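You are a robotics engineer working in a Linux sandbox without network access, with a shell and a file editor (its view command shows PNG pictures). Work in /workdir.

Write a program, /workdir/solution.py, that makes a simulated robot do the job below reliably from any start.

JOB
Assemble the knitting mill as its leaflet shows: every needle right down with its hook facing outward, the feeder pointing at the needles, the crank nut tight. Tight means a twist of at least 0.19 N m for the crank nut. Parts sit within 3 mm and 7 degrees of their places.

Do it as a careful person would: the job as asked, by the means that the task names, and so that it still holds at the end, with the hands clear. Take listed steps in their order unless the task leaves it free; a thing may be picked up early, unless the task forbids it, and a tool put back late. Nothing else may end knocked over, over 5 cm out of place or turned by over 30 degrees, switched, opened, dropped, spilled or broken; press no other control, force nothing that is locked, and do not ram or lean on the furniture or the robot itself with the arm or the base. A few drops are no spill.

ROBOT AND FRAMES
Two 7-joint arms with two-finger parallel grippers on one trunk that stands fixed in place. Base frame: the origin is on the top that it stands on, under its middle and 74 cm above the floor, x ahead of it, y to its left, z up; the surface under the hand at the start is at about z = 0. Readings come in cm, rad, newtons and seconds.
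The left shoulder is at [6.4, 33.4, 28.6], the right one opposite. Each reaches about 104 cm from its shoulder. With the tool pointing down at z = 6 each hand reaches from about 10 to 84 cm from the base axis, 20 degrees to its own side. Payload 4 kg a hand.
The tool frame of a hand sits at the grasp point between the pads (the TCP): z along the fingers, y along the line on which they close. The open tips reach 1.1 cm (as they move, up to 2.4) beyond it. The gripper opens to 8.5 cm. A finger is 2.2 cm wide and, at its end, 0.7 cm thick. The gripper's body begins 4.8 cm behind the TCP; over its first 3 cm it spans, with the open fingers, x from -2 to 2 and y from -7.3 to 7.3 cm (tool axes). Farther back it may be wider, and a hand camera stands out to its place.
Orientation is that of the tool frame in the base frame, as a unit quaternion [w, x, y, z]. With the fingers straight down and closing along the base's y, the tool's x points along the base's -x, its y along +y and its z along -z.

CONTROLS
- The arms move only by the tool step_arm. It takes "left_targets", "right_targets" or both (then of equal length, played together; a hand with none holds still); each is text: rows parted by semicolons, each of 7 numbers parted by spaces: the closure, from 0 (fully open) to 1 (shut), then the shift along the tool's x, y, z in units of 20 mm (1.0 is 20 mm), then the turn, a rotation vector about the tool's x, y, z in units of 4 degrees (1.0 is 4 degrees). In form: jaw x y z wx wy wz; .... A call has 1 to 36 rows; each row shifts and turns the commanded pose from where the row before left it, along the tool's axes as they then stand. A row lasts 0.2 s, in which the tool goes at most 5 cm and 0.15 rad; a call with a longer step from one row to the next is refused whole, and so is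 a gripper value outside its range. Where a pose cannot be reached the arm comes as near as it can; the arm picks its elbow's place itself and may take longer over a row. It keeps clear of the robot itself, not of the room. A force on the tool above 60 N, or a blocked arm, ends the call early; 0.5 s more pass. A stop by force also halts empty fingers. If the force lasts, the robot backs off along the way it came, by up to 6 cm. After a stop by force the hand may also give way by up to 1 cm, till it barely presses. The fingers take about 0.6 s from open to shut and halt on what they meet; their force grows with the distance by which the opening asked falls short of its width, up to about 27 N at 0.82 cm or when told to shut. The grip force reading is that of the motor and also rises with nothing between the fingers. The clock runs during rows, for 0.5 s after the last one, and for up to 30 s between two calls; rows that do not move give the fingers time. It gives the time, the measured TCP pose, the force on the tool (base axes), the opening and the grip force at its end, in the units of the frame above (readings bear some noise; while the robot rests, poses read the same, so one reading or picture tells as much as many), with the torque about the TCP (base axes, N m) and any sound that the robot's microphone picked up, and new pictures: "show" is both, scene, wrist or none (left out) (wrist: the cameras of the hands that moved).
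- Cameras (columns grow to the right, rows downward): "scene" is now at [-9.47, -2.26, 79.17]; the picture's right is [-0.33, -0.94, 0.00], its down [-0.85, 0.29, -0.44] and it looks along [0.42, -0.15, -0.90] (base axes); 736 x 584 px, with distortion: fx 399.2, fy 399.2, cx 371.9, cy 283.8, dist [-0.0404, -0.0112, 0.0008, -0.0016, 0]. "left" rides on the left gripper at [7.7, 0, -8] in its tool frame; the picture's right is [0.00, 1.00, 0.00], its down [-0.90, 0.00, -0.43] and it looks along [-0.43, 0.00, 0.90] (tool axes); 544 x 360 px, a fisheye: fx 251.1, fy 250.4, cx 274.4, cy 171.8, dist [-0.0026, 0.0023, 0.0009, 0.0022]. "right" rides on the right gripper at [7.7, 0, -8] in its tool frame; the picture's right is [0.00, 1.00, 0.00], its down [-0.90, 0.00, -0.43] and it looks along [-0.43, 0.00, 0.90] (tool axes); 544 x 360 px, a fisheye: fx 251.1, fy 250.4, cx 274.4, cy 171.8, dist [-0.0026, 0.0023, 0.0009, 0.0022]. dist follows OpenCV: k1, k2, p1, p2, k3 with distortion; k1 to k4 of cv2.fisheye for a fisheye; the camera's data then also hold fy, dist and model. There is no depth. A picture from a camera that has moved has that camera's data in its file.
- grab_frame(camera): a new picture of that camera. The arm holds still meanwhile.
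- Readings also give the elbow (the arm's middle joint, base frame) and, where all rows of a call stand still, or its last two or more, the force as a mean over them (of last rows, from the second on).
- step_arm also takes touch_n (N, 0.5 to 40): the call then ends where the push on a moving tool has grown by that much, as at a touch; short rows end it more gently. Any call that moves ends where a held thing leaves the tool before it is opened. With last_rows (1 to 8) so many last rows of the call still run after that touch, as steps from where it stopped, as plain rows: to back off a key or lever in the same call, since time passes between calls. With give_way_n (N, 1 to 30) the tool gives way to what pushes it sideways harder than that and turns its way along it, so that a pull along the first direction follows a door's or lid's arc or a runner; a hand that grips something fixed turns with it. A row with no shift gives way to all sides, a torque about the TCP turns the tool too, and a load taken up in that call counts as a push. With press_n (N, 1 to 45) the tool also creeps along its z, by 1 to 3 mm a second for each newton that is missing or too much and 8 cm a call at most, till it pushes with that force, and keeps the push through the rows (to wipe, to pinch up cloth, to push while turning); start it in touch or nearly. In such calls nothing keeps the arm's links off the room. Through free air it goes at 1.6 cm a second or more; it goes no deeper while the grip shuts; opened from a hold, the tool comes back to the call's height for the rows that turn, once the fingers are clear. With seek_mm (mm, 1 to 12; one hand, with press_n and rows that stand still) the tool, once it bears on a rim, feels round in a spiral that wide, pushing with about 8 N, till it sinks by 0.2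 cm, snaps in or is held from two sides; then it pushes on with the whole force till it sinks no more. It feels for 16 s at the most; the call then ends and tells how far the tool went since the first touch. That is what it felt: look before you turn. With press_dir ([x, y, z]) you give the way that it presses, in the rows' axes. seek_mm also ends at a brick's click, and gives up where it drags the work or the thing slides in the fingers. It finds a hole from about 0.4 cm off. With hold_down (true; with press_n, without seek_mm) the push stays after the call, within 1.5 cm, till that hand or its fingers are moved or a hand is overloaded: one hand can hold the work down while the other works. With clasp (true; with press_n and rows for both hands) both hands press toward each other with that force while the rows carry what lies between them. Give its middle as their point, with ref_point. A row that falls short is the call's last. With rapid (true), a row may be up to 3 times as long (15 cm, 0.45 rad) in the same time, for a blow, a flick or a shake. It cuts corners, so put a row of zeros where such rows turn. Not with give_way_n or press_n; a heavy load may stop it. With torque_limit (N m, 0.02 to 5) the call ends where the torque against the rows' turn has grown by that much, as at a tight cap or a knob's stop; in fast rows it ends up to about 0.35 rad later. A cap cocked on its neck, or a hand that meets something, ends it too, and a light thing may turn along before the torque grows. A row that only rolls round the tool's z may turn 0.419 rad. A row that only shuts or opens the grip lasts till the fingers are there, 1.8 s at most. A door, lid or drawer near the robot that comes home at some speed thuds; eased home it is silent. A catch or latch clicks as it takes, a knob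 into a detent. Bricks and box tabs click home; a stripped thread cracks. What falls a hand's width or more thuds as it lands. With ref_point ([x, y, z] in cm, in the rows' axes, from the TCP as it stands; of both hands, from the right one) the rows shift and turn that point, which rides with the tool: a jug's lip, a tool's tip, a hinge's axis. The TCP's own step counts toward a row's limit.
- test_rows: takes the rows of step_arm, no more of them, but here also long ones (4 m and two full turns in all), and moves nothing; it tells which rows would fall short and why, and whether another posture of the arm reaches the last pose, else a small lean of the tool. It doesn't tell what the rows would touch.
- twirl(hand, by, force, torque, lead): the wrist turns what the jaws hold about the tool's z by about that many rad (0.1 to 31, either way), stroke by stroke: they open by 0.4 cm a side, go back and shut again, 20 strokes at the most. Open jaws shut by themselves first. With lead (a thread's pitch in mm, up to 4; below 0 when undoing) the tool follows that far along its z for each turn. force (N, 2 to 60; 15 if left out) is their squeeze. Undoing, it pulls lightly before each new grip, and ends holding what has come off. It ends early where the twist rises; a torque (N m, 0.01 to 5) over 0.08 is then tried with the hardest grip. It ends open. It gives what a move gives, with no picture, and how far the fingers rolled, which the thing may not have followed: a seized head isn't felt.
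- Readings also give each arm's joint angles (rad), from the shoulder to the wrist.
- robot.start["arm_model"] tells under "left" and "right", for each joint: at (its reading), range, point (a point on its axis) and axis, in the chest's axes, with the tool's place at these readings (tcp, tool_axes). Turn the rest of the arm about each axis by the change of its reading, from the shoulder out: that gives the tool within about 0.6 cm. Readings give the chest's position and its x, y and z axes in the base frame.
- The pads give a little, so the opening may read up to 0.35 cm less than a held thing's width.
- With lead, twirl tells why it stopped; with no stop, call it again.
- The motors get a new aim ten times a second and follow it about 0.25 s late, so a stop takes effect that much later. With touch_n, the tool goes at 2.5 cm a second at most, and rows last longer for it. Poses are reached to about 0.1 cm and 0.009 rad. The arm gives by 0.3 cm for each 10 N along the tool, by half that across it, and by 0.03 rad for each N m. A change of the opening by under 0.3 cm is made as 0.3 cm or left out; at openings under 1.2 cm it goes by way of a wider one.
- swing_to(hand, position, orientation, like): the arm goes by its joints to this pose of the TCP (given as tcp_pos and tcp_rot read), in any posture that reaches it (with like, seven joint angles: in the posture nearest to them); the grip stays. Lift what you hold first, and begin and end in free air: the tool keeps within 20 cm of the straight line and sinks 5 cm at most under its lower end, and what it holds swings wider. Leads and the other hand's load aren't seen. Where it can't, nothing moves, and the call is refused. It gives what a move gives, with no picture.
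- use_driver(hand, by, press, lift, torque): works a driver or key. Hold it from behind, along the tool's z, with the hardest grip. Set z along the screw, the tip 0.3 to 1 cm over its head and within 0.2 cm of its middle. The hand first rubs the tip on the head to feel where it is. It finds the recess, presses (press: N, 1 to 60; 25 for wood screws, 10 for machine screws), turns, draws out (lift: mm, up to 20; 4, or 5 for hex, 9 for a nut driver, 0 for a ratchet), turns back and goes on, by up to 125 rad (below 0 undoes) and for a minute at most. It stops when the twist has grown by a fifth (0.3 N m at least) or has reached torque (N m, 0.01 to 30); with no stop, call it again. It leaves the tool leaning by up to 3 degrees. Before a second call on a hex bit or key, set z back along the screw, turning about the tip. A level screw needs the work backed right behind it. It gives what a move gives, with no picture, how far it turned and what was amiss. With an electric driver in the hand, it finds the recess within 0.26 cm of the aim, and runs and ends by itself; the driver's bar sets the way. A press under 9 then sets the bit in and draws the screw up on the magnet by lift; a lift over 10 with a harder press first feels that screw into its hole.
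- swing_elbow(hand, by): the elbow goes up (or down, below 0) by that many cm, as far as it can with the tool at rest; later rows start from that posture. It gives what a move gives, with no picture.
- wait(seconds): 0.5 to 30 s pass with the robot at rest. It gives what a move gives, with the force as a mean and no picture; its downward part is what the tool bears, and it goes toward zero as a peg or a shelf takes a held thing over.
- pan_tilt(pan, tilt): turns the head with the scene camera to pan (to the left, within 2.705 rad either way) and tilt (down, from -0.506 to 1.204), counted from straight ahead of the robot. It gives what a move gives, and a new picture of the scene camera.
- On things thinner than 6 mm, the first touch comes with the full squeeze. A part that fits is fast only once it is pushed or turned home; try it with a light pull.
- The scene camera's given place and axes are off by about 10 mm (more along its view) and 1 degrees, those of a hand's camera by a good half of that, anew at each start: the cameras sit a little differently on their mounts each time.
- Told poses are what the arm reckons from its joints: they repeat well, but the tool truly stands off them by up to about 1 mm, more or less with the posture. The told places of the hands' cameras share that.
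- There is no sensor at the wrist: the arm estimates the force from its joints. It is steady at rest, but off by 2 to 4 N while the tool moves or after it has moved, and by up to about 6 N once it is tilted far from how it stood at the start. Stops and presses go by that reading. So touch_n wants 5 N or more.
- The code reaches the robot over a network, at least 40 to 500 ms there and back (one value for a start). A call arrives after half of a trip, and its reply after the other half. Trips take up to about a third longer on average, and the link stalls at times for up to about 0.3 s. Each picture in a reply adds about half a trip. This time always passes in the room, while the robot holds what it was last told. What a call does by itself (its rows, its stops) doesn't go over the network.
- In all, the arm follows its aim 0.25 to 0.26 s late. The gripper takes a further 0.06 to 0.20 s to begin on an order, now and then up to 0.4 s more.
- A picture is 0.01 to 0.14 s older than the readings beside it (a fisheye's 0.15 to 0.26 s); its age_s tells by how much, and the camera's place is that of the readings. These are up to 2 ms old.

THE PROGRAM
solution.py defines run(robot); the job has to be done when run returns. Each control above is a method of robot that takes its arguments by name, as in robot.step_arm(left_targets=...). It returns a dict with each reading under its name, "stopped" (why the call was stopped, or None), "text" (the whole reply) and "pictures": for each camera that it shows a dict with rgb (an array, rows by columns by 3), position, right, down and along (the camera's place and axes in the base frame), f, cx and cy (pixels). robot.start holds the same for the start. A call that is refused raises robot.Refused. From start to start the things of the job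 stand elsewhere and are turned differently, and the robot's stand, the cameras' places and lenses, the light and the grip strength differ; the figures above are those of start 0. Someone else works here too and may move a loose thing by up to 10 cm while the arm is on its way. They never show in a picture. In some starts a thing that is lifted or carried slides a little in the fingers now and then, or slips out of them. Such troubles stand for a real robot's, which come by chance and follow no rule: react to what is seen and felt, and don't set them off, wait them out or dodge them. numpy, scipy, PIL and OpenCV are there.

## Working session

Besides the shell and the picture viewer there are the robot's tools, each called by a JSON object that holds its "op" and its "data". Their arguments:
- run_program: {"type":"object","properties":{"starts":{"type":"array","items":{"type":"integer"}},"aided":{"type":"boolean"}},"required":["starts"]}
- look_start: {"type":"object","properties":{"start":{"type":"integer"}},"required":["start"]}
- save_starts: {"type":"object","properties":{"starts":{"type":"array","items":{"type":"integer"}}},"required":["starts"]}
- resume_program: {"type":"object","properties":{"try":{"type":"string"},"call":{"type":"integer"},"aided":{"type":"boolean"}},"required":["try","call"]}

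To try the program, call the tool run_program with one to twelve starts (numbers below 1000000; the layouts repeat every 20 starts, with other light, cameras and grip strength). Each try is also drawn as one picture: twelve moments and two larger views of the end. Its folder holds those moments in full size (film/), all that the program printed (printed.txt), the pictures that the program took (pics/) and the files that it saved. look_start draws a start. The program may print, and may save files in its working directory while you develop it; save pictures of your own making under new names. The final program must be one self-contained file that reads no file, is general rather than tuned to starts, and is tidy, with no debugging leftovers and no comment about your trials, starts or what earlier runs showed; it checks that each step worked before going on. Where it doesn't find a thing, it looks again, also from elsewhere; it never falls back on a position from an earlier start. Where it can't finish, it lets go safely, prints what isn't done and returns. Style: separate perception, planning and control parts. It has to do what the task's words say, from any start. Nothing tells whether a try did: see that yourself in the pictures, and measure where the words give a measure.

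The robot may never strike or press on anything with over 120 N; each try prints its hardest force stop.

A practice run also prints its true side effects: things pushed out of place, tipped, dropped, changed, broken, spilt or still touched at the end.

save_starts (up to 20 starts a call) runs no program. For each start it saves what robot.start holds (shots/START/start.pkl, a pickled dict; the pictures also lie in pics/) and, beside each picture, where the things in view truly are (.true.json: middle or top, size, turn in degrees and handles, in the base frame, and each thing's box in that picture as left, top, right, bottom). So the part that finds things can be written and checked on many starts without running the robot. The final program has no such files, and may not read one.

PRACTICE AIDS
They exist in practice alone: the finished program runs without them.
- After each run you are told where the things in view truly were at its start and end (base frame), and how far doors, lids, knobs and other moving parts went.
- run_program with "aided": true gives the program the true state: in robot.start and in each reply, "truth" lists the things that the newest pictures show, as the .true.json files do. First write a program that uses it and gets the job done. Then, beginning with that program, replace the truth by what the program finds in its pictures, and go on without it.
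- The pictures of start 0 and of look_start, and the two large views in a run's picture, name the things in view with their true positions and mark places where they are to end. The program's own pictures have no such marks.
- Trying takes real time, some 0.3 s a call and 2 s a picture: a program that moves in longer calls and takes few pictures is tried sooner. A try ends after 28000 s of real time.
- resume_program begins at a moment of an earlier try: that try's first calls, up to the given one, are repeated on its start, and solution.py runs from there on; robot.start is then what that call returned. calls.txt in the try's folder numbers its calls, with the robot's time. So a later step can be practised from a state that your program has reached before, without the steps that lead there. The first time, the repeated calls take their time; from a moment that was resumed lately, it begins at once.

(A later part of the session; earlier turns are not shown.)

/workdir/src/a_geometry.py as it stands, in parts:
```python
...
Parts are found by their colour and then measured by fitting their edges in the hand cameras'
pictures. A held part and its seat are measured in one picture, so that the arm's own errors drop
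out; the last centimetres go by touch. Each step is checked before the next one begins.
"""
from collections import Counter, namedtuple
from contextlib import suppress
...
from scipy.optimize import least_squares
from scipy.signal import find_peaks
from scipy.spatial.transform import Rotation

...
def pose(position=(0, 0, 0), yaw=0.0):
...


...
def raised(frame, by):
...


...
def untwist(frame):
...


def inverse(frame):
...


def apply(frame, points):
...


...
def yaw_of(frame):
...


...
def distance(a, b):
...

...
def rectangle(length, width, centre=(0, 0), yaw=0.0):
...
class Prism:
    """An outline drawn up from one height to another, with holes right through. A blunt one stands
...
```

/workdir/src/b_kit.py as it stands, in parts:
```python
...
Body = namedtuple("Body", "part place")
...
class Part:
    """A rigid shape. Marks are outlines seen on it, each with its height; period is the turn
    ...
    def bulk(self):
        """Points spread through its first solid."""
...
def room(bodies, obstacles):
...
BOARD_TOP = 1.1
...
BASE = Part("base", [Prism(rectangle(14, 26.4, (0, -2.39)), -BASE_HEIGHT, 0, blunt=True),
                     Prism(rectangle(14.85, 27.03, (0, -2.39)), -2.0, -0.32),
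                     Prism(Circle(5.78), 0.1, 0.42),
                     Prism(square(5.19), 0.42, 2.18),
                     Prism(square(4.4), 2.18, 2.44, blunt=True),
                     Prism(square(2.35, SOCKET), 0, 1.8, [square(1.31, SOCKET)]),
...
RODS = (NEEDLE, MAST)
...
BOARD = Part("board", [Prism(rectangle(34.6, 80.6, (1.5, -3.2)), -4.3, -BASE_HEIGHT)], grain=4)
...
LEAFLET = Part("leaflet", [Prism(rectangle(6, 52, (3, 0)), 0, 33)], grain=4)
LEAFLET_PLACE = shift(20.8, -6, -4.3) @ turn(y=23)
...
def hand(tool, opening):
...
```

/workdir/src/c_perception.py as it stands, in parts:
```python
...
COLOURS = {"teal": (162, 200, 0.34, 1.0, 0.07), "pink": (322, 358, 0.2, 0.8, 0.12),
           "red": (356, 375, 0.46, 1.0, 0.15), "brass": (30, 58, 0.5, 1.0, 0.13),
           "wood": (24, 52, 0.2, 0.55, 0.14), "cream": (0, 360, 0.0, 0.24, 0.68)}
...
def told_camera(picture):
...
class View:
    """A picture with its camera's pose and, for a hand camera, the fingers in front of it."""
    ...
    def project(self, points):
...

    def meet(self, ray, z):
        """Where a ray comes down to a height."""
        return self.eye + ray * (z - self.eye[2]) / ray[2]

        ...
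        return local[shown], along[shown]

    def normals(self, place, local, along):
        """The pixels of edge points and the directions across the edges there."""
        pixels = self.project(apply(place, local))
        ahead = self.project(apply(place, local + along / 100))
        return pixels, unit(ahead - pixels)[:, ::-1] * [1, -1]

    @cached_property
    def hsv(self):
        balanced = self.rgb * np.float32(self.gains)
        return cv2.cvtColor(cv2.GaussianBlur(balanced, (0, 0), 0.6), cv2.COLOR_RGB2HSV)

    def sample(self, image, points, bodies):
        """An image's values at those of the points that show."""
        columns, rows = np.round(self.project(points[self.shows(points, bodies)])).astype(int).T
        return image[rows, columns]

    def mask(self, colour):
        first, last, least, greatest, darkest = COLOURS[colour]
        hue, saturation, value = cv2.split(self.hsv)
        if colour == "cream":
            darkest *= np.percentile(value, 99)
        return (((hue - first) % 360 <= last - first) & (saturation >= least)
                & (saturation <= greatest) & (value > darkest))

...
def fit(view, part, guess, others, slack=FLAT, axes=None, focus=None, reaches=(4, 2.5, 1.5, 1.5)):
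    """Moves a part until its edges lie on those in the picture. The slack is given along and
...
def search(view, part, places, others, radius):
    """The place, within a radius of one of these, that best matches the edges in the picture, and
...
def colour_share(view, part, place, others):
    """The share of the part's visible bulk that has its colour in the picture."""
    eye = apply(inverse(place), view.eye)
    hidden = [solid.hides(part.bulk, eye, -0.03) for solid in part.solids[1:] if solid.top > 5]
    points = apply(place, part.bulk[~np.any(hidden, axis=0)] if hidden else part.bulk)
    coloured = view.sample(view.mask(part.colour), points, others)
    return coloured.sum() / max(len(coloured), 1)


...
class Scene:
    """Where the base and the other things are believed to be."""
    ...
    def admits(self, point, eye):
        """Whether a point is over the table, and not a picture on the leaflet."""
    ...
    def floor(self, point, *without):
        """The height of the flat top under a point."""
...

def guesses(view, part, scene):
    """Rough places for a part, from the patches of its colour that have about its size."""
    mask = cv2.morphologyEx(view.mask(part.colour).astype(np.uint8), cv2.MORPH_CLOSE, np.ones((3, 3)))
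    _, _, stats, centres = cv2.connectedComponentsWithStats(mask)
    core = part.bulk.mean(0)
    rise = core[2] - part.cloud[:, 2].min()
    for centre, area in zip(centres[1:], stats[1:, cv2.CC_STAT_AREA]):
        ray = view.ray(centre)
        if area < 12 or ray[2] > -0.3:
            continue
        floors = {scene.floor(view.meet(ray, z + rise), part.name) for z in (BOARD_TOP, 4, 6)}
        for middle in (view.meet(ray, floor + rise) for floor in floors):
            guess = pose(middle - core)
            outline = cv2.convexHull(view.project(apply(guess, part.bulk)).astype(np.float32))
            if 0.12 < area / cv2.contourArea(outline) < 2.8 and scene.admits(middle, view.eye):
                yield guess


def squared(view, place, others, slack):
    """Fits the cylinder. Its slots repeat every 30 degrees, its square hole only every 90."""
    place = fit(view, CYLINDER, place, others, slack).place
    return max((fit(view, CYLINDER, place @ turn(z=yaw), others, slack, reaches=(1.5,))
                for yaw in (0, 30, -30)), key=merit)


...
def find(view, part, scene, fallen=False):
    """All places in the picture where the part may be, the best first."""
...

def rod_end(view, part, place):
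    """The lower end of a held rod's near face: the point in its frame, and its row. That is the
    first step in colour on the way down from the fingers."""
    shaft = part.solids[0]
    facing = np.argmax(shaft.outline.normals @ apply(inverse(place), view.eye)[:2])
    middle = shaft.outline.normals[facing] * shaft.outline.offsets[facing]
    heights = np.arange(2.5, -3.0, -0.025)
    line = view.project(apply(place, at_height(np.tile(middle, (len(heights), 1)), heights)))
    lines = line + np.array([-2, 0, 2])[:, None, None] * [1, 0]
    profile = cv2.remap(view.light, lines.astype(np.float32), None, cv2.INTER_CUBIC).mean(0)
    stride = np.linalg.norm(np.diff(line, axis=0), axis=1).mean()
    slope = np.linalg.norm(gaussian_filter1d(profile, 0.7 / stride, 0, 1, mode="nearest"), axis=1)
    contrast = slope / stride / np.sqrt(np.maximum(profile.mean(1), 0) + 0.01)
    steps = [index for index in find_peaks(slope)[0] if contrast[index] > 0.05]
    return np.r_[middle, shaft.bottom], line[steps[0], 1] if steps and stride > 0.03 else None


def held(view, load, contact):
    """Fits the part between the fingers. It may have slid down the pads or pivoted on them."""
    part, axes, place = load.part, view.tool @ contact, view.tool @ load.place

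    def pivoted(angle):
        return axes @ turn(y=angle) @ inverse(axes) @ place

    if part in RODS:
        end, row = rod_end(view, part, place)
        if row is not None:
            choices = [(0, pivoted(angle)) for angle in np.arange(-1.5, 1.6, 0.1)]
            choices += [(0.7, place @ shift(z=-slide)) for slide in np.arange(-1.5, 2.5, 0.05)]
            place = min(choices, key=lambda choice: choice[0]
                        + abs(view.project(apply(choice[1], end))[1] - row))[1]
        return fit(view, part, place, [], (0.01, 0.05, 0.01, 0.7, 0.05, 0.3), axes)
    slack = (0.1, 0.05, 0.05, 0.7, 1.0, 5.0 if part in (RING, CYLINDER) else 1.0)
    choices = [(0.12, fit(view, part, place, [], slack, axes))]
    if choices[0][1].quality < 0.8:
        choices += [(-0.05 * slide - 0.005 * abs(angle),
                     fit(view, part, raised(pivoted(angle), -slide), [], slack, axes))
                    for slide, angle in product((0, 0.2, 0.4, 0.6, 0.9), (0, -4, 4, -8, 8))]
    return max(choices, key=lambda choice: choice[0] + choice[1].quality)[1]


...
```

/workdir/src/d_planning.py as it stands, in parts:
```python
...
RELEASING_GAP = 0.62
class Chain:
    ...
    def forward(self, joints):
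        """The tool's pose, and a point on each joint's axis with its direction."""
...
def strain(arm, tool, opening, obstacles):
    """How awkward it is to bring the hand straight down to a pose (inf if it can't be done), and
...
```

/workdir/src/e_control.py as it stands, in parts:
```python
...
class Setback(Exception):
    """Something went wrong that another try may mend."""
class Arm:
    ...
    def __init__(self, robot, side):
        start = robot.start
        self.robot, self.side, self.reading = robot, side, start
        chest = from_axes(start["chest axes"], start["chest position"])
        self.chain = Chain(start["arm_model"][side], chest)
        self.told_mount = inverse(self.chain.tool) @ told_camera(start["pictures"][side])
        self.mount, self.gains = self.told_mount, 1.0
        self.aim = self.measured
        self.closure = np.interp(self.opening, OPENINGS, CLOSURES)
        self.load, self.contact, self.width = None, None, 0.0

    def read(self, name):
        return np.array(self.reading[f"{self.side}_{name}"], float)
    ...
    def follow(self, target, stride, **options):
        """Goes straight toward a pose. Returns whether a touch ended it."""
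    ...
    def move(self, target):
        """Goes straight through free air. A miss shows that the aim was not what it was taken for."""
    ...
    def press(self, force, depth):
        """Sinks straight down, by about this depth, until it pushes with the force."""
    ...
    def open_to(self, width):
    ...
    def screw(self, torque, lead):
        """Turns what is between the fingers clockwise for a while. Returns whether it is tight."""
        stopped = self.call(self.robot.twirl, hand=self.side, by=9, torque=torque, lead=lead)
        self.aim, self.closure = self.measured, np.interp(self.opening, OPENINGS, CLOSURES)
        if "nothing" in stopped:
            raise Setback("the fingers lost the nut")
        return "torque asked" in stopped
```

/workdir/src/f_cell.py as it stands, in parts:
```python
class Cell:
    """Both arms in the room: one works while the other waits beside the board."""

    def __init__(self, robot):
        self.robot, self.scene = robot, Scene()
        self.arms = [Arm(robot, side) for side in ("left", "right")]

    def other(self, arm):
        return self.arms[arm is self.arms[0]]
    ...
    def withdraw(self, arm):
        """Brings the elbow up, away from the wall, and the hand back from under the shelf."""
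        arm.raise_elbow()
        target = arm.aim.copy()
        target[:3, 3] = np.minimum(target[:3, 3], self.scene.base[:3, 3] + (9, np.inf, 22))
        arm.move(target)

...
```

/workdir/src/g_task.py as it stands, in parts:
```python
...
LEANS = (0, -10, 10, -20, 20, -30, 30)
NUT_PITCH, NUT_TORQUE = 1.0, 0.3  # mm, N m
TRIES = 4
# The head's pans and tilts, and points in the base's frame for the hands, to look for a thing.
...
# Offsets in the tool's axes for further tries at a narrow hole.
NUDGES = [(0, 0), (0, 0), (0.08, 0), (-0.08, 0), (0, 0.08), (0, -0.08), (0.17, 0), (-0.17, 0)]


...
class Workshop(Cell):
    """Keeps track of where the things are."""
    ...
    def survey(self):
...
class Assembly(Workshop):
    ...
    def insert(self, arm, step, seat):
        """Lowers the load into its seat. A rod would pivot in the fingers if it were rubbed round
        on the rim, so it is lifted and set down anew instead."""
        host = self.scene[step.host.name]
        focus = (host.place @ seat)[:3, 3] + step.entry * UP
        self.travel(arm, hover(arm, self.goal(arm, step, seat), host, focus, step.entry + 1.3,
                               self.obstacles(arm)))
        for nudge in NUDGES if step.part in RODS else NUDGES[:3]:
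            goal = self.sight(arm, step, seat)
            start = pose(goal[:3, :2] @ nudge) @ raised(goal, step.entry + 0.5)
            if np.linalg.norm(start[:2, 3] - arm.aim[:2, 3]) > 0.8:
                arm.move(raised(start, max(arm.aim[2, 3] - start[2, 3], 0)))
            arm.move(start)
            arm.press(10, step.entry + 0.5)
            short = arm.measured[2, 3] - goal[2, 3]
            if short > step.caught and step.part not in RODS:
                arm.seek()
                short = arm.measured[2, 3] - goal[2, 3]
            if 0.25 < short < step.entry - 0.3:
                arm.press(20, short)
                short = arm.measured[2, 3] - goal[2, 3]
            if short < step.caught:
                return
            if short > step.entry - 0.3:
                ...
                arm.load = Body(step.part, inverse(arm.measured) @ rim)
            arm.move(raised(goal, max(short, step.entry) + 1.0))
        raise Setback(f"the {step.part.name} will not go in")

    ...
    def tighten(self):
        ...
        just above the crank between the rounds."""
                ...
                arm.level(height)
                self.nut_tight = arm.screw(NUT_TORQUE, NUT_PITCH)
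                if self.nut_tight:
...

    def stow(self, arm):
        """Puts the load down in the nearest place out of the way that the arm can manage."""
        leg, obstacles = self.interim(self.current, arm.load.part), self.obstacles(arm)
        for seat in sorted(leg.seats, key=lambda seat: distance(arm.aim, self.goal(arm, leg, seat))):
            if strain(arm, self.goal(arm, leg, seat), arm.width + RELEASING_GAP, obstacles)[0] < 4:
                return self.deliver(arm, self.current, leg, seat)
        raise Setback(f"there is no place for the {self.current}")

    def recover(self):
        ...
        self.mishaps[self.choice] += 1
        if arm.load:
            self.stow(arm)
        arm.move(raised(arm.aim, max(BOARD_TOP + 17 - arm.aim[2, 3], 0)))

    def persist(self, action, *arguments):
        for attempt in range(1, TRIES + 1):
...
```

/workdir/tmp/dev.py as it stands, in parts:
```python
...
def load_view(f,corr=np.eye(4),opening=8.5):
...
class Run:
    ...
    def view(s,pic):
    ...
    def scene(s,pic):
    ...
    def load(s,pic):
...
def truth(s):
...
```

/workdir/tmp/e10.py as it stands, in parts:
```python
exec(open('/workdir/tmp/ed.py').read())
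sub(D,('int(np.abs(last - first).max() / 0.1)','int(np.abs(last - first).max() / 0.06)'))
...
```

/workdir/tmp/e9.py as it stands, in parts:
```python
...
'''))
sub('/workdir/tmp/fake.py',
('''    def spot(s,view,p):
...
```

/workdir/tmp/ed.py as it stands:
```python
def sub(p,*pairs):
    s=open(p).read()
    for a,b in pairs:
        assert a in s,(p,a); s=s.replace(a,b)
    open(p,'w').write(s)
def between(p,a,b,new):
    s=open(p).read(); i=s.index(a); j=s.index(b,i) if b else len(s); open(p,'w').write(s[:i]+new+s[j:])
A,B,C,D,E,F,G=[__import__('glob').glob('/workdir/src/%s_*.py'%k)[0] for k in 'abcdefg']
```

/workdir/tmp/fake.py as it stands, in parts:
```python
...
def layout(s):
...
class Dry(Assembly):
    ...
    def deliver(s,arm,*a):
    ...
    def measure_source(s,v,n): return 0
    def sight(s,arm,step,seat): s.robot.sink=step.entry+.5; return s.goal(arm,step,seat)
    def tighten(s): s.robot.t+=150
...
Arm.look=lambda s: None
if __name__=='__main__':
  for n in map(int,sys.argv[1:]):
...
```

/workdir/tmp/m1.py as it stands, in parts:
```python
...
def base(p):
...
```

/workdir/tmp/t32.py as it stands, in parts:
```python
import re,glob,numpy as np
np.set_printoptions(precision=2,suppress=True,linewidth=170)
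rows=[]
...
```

{"op": "save_starts", "data": {"starts": [167,500,501,502,503,504,505,506,507,508,509,510,511,512,513,514,515,516,517,518]}}

```text
shots/167: start.pkl, pics/000_scene.true.json, pics/000_right.true.json, pics/000_left.true.json
shots/500: start.pkl, pics/000_scene.true.json, pics/000_right.true.json, pics/000_left.true.json
shots/501: start.pkl, pics/000_scene.true.json, pics/000_right.true.json, pics/000_left.true.json
shots/502: start.pkl, pics/000_scene.true.json, pics/000_right.true.json, pics/000_left.true.json
shots/503: start.pkl, pics/000_scene.true.json, pics/000_right.true.json, pics/000_left.true.json
shots/504: start.pkl, pics/000_scene.true.json, pics/000_right.true.json, pics/000_left.true.json
shots/505: start.pkl, pics/000_scene.true.json, pics/000_right.true.json, pics/000_left.true.json
shots/506: start.pkl, pics/000_scene.true.json, pics/000_right.true.json, pics/000_left.true.json
shots/507: start.pkl, pics/000_scene.true.json, pics/000_right.true.json, pics/000_left.true.json
shots/508: start.pkl, pics/000_scene.true.json, pics/000_right.true.json, pics/000_left.true.json
shots/509: start.pkl, pics/000_scene.true.json, pics/000_right.true.json, pics/000_left.true.json
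shots/510: start.pkl, pics/000_scene.true.json, pics/000_right.true.json, pics/000_left.true.json
shots/511: start.pkl, pics/000_scene.true.json, pics/000_right.true.json, pics/000_left.true.json
shots/512: start.pkl, pics/000_scene.true.json, pics/000_right.true.json, pics/000_left.true.json
shots/513: start.pkl, pics/000_scene.true.json, pics/000_right.true.json, pics/000_left.true.json
shots/514: start.pkl, pics/000_scene.true.json, pics/000_right.true.json, pics/000_left.true.json
shots/515: start.pkl, pics/000_scene.true.json, pics/000_right.true.json, pics/000_left.true.json
shots/516: start.pkl, pics/000_scene.true.json, pics/000_right.true.json, pics/000_left.true.json
shots/517: start.pkl, pics/000_scene.true.json, pics/000_right.true.json, pics/000_left.true.json
shots/518: start.pkl, pics/000_scene.true.json, pics/000_right.true.json, pics/000_left.true.json
```

```bash
cd /workdir && cat > tmp/e11.py <<'E'
exec(open('/workdir/tmp/ed.py').read())
between(C,'def rod_end(','def held(','')
between(C,'''    if part in RODS:
        end, row''','''        return fit(view, part, place, [], (0.01''','''    if part in RODS:
''')
sub(C,('''It may have slid down the pads or pivoted on them."""''','''It may have slid down the pads or pivoted on them. Of a
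    rod, the camera can tell only how it stands across the pads."""'''))
sub(A,('from scipy.signal import find_peaks\n',''))
sub(G,('''NUDGES = [(0, 0), (0, 0), (0.08, 0), (-0.08, 0), (0, 0.08), (0, -0.08), (0.17, 0), (-0.17, 0)]
''','''NUDGES = [(0, 0), (0, 0), (0.12, 0), (-0.12, 0), (0, 0.08), (0, -0.08),
          (0.26, 0), (-0.26, 0), (0.4, 0), (-0.4, 0)]
'''),
('raised(goal, step.entry + 0.5)\n','raised(goal, step.entry + 0.8)\n'),
('arm.press(10, step.entry + 0.5)','arm.press(10, step.entry + 0.8)'),
('arm.move(raised(goal, max(short, step.entry) + 1.0))','arm.move(raised(goal, max(short, step.entry) + 1.3))'),
('NUT_PITCH, NUT_TORQUE = 1.0, 0.3  # mm, N m\n','NUT_PITCH = 1.0  # mm\nNUT_TORQUE, NUT_TIGHT = 0.3, 0.22  # N m: what is aimed at, and what will do\n'),
('self.nut_tight = arm.screw(NUT_TORQUE, NUT_PITCH)','self.nut_tight = arm.screw(NUT_TORQUE, NUT_PITCH) >= NUT_TIGHT'),
('''        for seat in sorted(leg.seats, key=lambda seat: distance(arm.aim, self.goal(arm, leg, seat))):
            if strain(arm, self.goal(arm, leg, seat), arm.width + RELEASING_GAP, obstacles)[0] < 4:
                return self.deliver(arm, self.current, leg, seat)
        raise Setback(f"there is no place for the {self.current}")
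''','''        costs = [strain(arm, goal, arm.width + RELEASING_GAP, obstacles)[0] + distance(arm.aim, goal) / 15
                 for goal in (self.goal(arm, leg, seat) for seat in leg.seats)]
        if min(costs) == np.inf:
            raise Setback(f"there is no place for the {self.current}")
        self.deliver(arm, self.current, leg, leg.seats[np.argmin(costs)])
'''),
('''        if arm.load:
            self.stow(arm)
        arm.move(raised(arm.aim, max(BOARD''','''        if arm.load:
            self.stow(arm)
        elif arm.closure == 1:
            arm.open_to(arm.width + RELEASING_GAP)
        arm.move(raised(arm.aim, max(BOARD'''))
sub(E,('''        """Turns what is between the fingers clockwise for a while. Returns whether it is tight."""''',
'''        """Turns what is between the fingers clockwise for a while. Returns the twist that ended
        it: the one asked for, or that at which the fingers slipped, else 0."""'''),
('''        return "torque asked" in stopped
''','''        slipped = re.search(r"about ([\\d.]+) N m", stopped)
        return torque if "torque asked" in stopped else float(slipped[1]) if slipped else 0.0
'''),
('''                self.aim = self.measured
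                raise Setback(f"the {self.side} arm {stopped}")
''','''                self.aim = self.measured
                if "left the tool" in stopped:
                    return self.follow(target, stride, **options)
                raise Setback(f"the {self.side} arm {stopped}")
'''))
sub(A,('from collections import Counter','import re\nfrom collections import Counter'))
sub('/workdir/tmp/fake.py',('s.robot.sink=step.entry+.5','s.robot.sink=step.entry+.8'))
E
python tmp/e11.py; sed -n '/^def held/,/^def sight_base/p' src/c_perception.py; python - <<'E'
import pickle,numpy as np
for s in (7,167,507,0,500,5,505):
    d=pickle.load(open(f'/workdir/shots/{s}/start.pkl','rb')); print(s,d['left_tcp_pos'],d['right_tcp_pos'],d['right_joint angles'],d['head pan, tilt'])
E
```

```text
def held(view, load, contact):
    """Fits the part between the fingers. It may have slid down the pads or pivoted on them. Of a
    rod, the camera can tell only how it stands across the pads."""
    part, axes, place = load.part, view.tool @ contact, view.tool @ load.place

    def pivoted(angle):
        return axes @ turn(y=angle) @ inverse(axes) @ place

    if part in RODS:
        return fit(view, part, place, [], (0.01, 0.05, 0.01, 0.7, 0.05, 0.3), axes)
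    slack = (0.1, 0.05, 0.05, 0.7, 1.0, 5.0 if part in (RING, CYLINDER) else 1.0)
    choices = [(0.12, fit(view, part, place, [], slack, axes))]
    if choices[0][1].quality < 0.8:
        choices += [(-0.05 * slide - 0.005 * abs(angle),
                     fit(view, part, raised(pivoted(angle), -slide), [], slack, axes))
                    for slide, angle in product((0, 0.2, 0.4, 0.6, 0.9), (0, -4, 4, -8, 8))]
    return max(choices, key=lambda choice: choice[0] + choice[1].quality)[1]


def sight_base(view, guess):
7 [45.97, -1.27, 37.13] [48.78, -57.36, 26.43] [-0.182, 0.496, 0.548, 1.4, -0.26, 1.316, -2.402] [-0.176, 1.101]
167 [54.27, -2.89, 29.85] [43.08, -59.98, 31.09] [-0.4, 0.368, 0.347, 1.403, -0.127, 1.393, -2.393] [-0.127, 0.92]
507 [46.03, -0.65, 37.23] [37.5, -50.22, 36.9] [-0.021, 0.108, 0.553, 1.559, -0.058, 1.492, -2.566] [0.119, 1.168]
0 [45.62, -5.44, 37.2] [44.62, -53.71, 27.12] [-0.065, 0.372, 0.614, 1.574, -0.222, 1.267, -2.429] [-0.333, 1.11]
500 [46.0, -0.86, 37.08] [41.18, -56.61, 35.57] [-0.234, 0.276, 0.497, 1.403, -0.131, 1.496, -2.416] [-0.346, 1.133]
5 [54.83, 37.08, 26.52] [44.85, -10.19, 26.29] [0.173, 0.428, -0.527, 1.522, 0.223, 1.25, 2.41] [0.38, 0.946]
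505 [48.36, 24.94, 28.83] [36.07, -10.72, 36.94] [0.25, 0.173, -0.469, 1.487, 0.079, 1.501, 2.423] [0.513, 1.068]
```

```bash
cd /workdir && cat > tmp/open.py <<'E'
"""dry run of the opening moves: open.py N.."""
src=open('/workdir/tmp/fake.py').read(); exec(src[:src.index("if __name__=='__main__'")])
TRUE=Part('true',[Prism(rectangle(10,130,(46,0)),-5,90),Prism(rectangle(100,10,(0,-67)),-5,90),Prism(rectangle(30,160,(34,10)),64.7,110),LEAFLET.solids[0]][:3],grain=15)
class Open(Dry):
    def find_base(s):
        f=f'/workdir/tmp/base{s.n}.pkl'
        if not os.path.exists(f):
            p=s.robot.start['pictures']['scene']; s.head_views=lambda: [View(p,told_camera(p))]
            pickle.dump(Workshop.find_base(s),open(f,'wb'))
        return pickle.load(open(f,'rb'))
    def calibrate(s,arm):
        r=super().calibrate(arm); s.scene.base=s.L['base']; return r
class F2(Fake):
    least=9
    def check(s,h,q):
        s.least=min(s.least,room(hand(s.ch[h].forward(q)[0],8.5),s.true))
    def swing_to(s,hand,position,orientation,like):
        for q in np.linspace(s.q[hand],like,20): s.check(hand,q)
        return super().swing_to(hand,position,orientation,like)
for n in map(int,sys.argv[1:]):
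    f=F2(n); j=Open(f); j.n=n; j.L=layout(n%20); j.out=[]; b=j.L['base']; f.true=[Body(TRUE,b),Body(LEAFLET,b@LEAFLET_PLACE)]
    try:
        j.scene.base=j.find_base(); e=untwist(inverse(b)@j.scene.base); j.survey(); res='ok'
    except Setback as x: res='FAIL '+str(x)
    if res!='ok' or f.notes or f.least<2 or np.abs(e[:2]).max()>2.6 or 'V' in os.environ: print(n,res,e[[0,1,5]],f'{f.t:.0f}s least {f.least:.1f}',len(f.notes),f.notes[:1],flush=True)
E
(python tmp/open.py 167 $(seq 500 518) & python tmp/open.py $(seq 0 19); wait) 2>&1 | cut -c1-200
```

```text
167 FAIL the right arm has no free way [ 2.41  0.5  -0.01] 13s least 4.0 0 []
Traceback (most recent call last):
  File "/workdir/tmp/open.py", line 23, in <module>
    j.scene.base=j.find_base(); e=untwist(inverse(b)@j.scene.base); j.survey(); res='ok'
                 ~~~~~~~~~~~^^
  File "/workdir/tmp/open.py", line 9, in find_base
    pickle.dump(Workshop.find_base(s),open(f,'wb'))
                ~~~~~~~~~~~~~~~~~~^^^
  File "/workdir/src/g_task.py", line 53, in find_base
    found = find(view, BASE, self.scene)
  File "/workdir/src/c_perception.py", line 366, in find
    places = list(guesses(view, part, scene))
  File "/workdir/src/c_perception.py", line 317, in guesses
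    mask = cv2.morphologyEx(view.mask(part.colour).astype(np.uint8), cv2.MORPH_CLOSE, np.ones((3, 3)))
                            ^^^^^^^^^
AttributeError: 'NoneType' object has no attribute 'mask'
3 ok [-1.83  1.65  0.61] 56s least 4.0 3 ['rows at limit right (37.33 -26.97 28.87 yaw -161.8 tilt 179.9) [ 1.18  0.03  1.04  1.82 -0.02  1.3   3.  ]']
```

```bash
cd /workdir && find tmp -name 'base*.pkl' -size 0 -delete; cat > tmp/t33.py <<'E'
from dev import *
ims=[]
for n in [167,*range(500,519)]:
    v=load_view(f'shots/{n}/pics/000_scene.png'); r=find(v,BASE,Scene()); T=truth(n%20)['disc']
    print(n,[(round(x.quality,2),x.count,np.round(x.place[:2,3]-T[:2],1).tolist(),round(yaw_of(x.place))) for x in r[:2]],end=' | ')
    if not r or r[0].quality<.6:
        im=v.picture['rgb'][...,::-1].copy(); m=np.repeat(v.mask('cream')[...,None],3,2)*np.uint8(255); ims.append(cv2.resize(np.vstack([im,m]),None,fx=.5,fy=.5,interpolation=cv2.INTER_AREA))
cv2.imwrite('tmp/v034.png',np.hstack(ims[:4]))
E
python tmp/t33.py | sed 's/np.float64//g'
```

```text
167 [((0.82), 247, [1.5, 0.6], 0), ((0.45), 229, [0.0, -21.2], -15)] | 500 [] | 501 [((0.88), 295, [-0.0, 0.9], 0), ((0.34), 199, [-4.8, -26.1], 0)] | 502 [((0.79), 267, [-0.9, -1.5], 1)] | 503 [((0.82), 260, [0.3, -0.3], 0), ((0.36), 190, [-5.2, -26.7], 0)] | 504 [((0.8), 259, [0.6, -0.8], 1)] | 505 [((0.8), 261, [-2.5, 0.2], 0)] | 506 [((0.83), 249, [1.3, -0.9], 0)] | 507 [((0.83), 248, [0.8, 0.1], 0), ((0.38), 200, [-32.9, 36.5], 0)] | 508 [((0.77), 241, [-0.9, -0.6], 0), ((0.45), 141, [43.8, 69.3], 129)] | 509 [((0.87), 243, [1.6, -0.1], 0), ((0.42), 216, [-41.1, 39.9], 0)] | 510 [((0.8), 241, [0.8, 1.1], 0)] | 511 [((0.87), 263, [-0.4, 1.2], 0), ((0.48), 192, [-12.1, -27.2], 89)] | 512 [((0.8), 263, [-1.1, 1.0], -1)] | 513 [((0.84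), 260, [-0.1, 0.2], 1)] | 514 [((0.82), 257, [0.3, -1.1], -2), ((0.31), 115, [91.6, -25.0], 11)] | 515 [((0.86), 256, [-0.7, -1.2], 0), ((0.47), 144, [-51.2, 23.9], -179)] | 516 [((0.83), 284, [-0.7, 1.7], 1), ((0.43), 232, [36.8, -6.5], 173)] | 517 [((0.77), 265, [0.6, 1.9], 0)] | 518 [((0.82), 290, [0.4, 2.1], 0)] | 
```

View /workdir/tmp/v034.png

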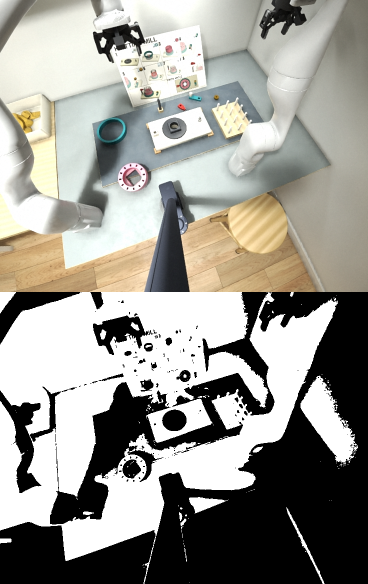

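```bash
cd /workdir && cat > tmp/e12.py <<'E'
exec(open('/workdir/tmp/ed.py').read())
sub(C,('''    def mask(self, colour):
        first, last, least, greatest, darkest = COLOURS[colour]
        hue, saturation, value = cv2.split(self.hsv)
        if colour == "cream":
            darkest *= np.percentile(value, 99)
        return (((hue - first) % 360 <= last - first) & (saturation >= least)
''','''    def mask(self, colour, strictness):
        first, last, least, greatest, darkest = COLOURS[colour]
        hue, saturation, value = cv2.split(self.hsv)
        if colour == "cream":
            darkest *= strictness * np.percentile(value, 99)
        return (((hue - first) % 360 <= last - first) & (saturation >= strictness * least)
'''),('view.sample(view.mask(part.colour), points','view.sample(view.mask(part.colour, 0.8), points'),
('''    @cached_property
    def structure(''','''    def patches(self, colour):
        """The middles and areas of a colour's patches, cut out more and less strictly."""
        for strictness in (1.0, 0.7, 1.3):
            mask = self.mask(colour, strictness).astype(np.uint8)
            mask = cv2.morphologyEx(mask, cv2.MORPH_CLOSE, np.ones((3, 3)))
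            _, _, stats, middles = cv2.connectedComponentsWithStats(mask)
            yield from zip(middles[1:], stats[1:, cv2.CC_STAT_AREA])

    @cached_property
    def structure('''))
between(C,'def guesses(','def squared(','''def guesses(view, part, scene):
    """Rough places for a part, from the patches of its colour that have about its size."""
    core = part.bulk.mean(0)
    rise = core[2] - part.cloud[:, 2].min()
    places = []
    for pixel, area in view.patches(part.colour):
        if area < 12 or view.ray(pixel)[2] > -0.3:
            continue
        floors = {scene.floor(view.meet(pixel, z + rise), part.name) for z in (BOARD_TOP, 4, 6)}
        for middle in (view.meet(pixel, floor + rise) for floor in floors):
            guess = pose(middle - core)
            outline = cv2.convexHull(view.project(apply(guess, part.bulk)).astype(np.float32))
            if (0.12 < area / cv2.contourArea(outline) < 2.8 and scene.admits(middle, view.eye)
                    and all(distance(guess, place) > 0.5 + part.radius / 8 for place in places)):
                places.append(guess)
    return places


''')
sub(C,('''    def meet(self, ray, z):
        """Where a ray comes down to a height."""
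''','''    def meet(self, pixel, z):
        """Where a pixel's ray comes down to a height."""
        ray = self.ray(pixel)
'''),('places = list(guesses(view, part, scene))','places = guesses(view, part, scene)'))
sub(F,('''        """Brings the elbow up, away from the wall, and the hand back from under the shelf."""''',
'''        """Brings the elbow up, and the hand away from the side wall and from under the shelf."""'''),
('''np.minimum(target[:3, 3], self.scene.base[:3, 3] + (9, np.inf, 22))''',
'''np.clip(target[:3, 3], *(self.scene.base[:3, 3] + FREE_AIR))'''),
('''class Cell:''','''# The corners, from the base, of the space in which an empty hand can turn about freely.
FREE_AIR = np.array([(-20, -44, 20), (9, 60, 22)])


class Cell:'''))
E
python tmp/e12.py; rm -f tmp/base*.pkl; (python tmp/open.py 167 $(seq 500 518) & python tmp/open.py $(seq 0 19); wait) 2>&1 | cut -c1-200
```

```text
3 ok [-1.83  1.65  0.61] 56s least 4.0 3 ['rows at limit right (37.33 -26.97 28.87 yaw -161.8 tilt 179.9) [ 1.18  0.03  1.04  1.82 -0.02  1.3   3.  ]']
```

```bash
cd /workdir && ls && wc -l src/* && cat build.py
```

```text
build.py
lg
pics
runs
shots
solution.py
src
start0
tmp
  231 src/a_geometry.py
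  193 src/b_kit.py
  466 src/c_perception.py
  218 src/d_planning.py
  168 src/e_control.py
   74 src/f_cell.py
  434 src/g_task.py
 1784 total
"""build.py [final] [stop=N] [resume=RUN:CALL] [extra=file]"""
import sys,glob,pickle,base64
a=dict((x.split('=')+[1])[:2] for x in sys.argv[1:])
s=''.join(open(f).read() for f in sorted(glob.glob('/workdir/src/[a-z]_*.py')))
if 'final' not in a:
    d=open('/workdir/tmp/debug_addon.py').read()
    if 'stop' in a: d=d.replace('_STOP_AFTER = 99','_STOP_AFTER = '+a['stop'])
    if 'resume' in a:
        r,c=a['resume'].split(':'); f=glob.glob(f'/workdir/runs/{r}*/debug.pkl')[0]
        d=d.replace('_RESUME = None','_RESUME = '+repr(base64.b64encode(pickle.dumps(pickle.load(open(f,'rb'))['ck'][int(c)]))))
    if 'extra' in a: d+=open(a['extra']).read()
    s+=d
compile(s,'solution.py','exec'); open('/workdir/solution.py','w').write(s); print(len(s.splitlines()),'lines')
```

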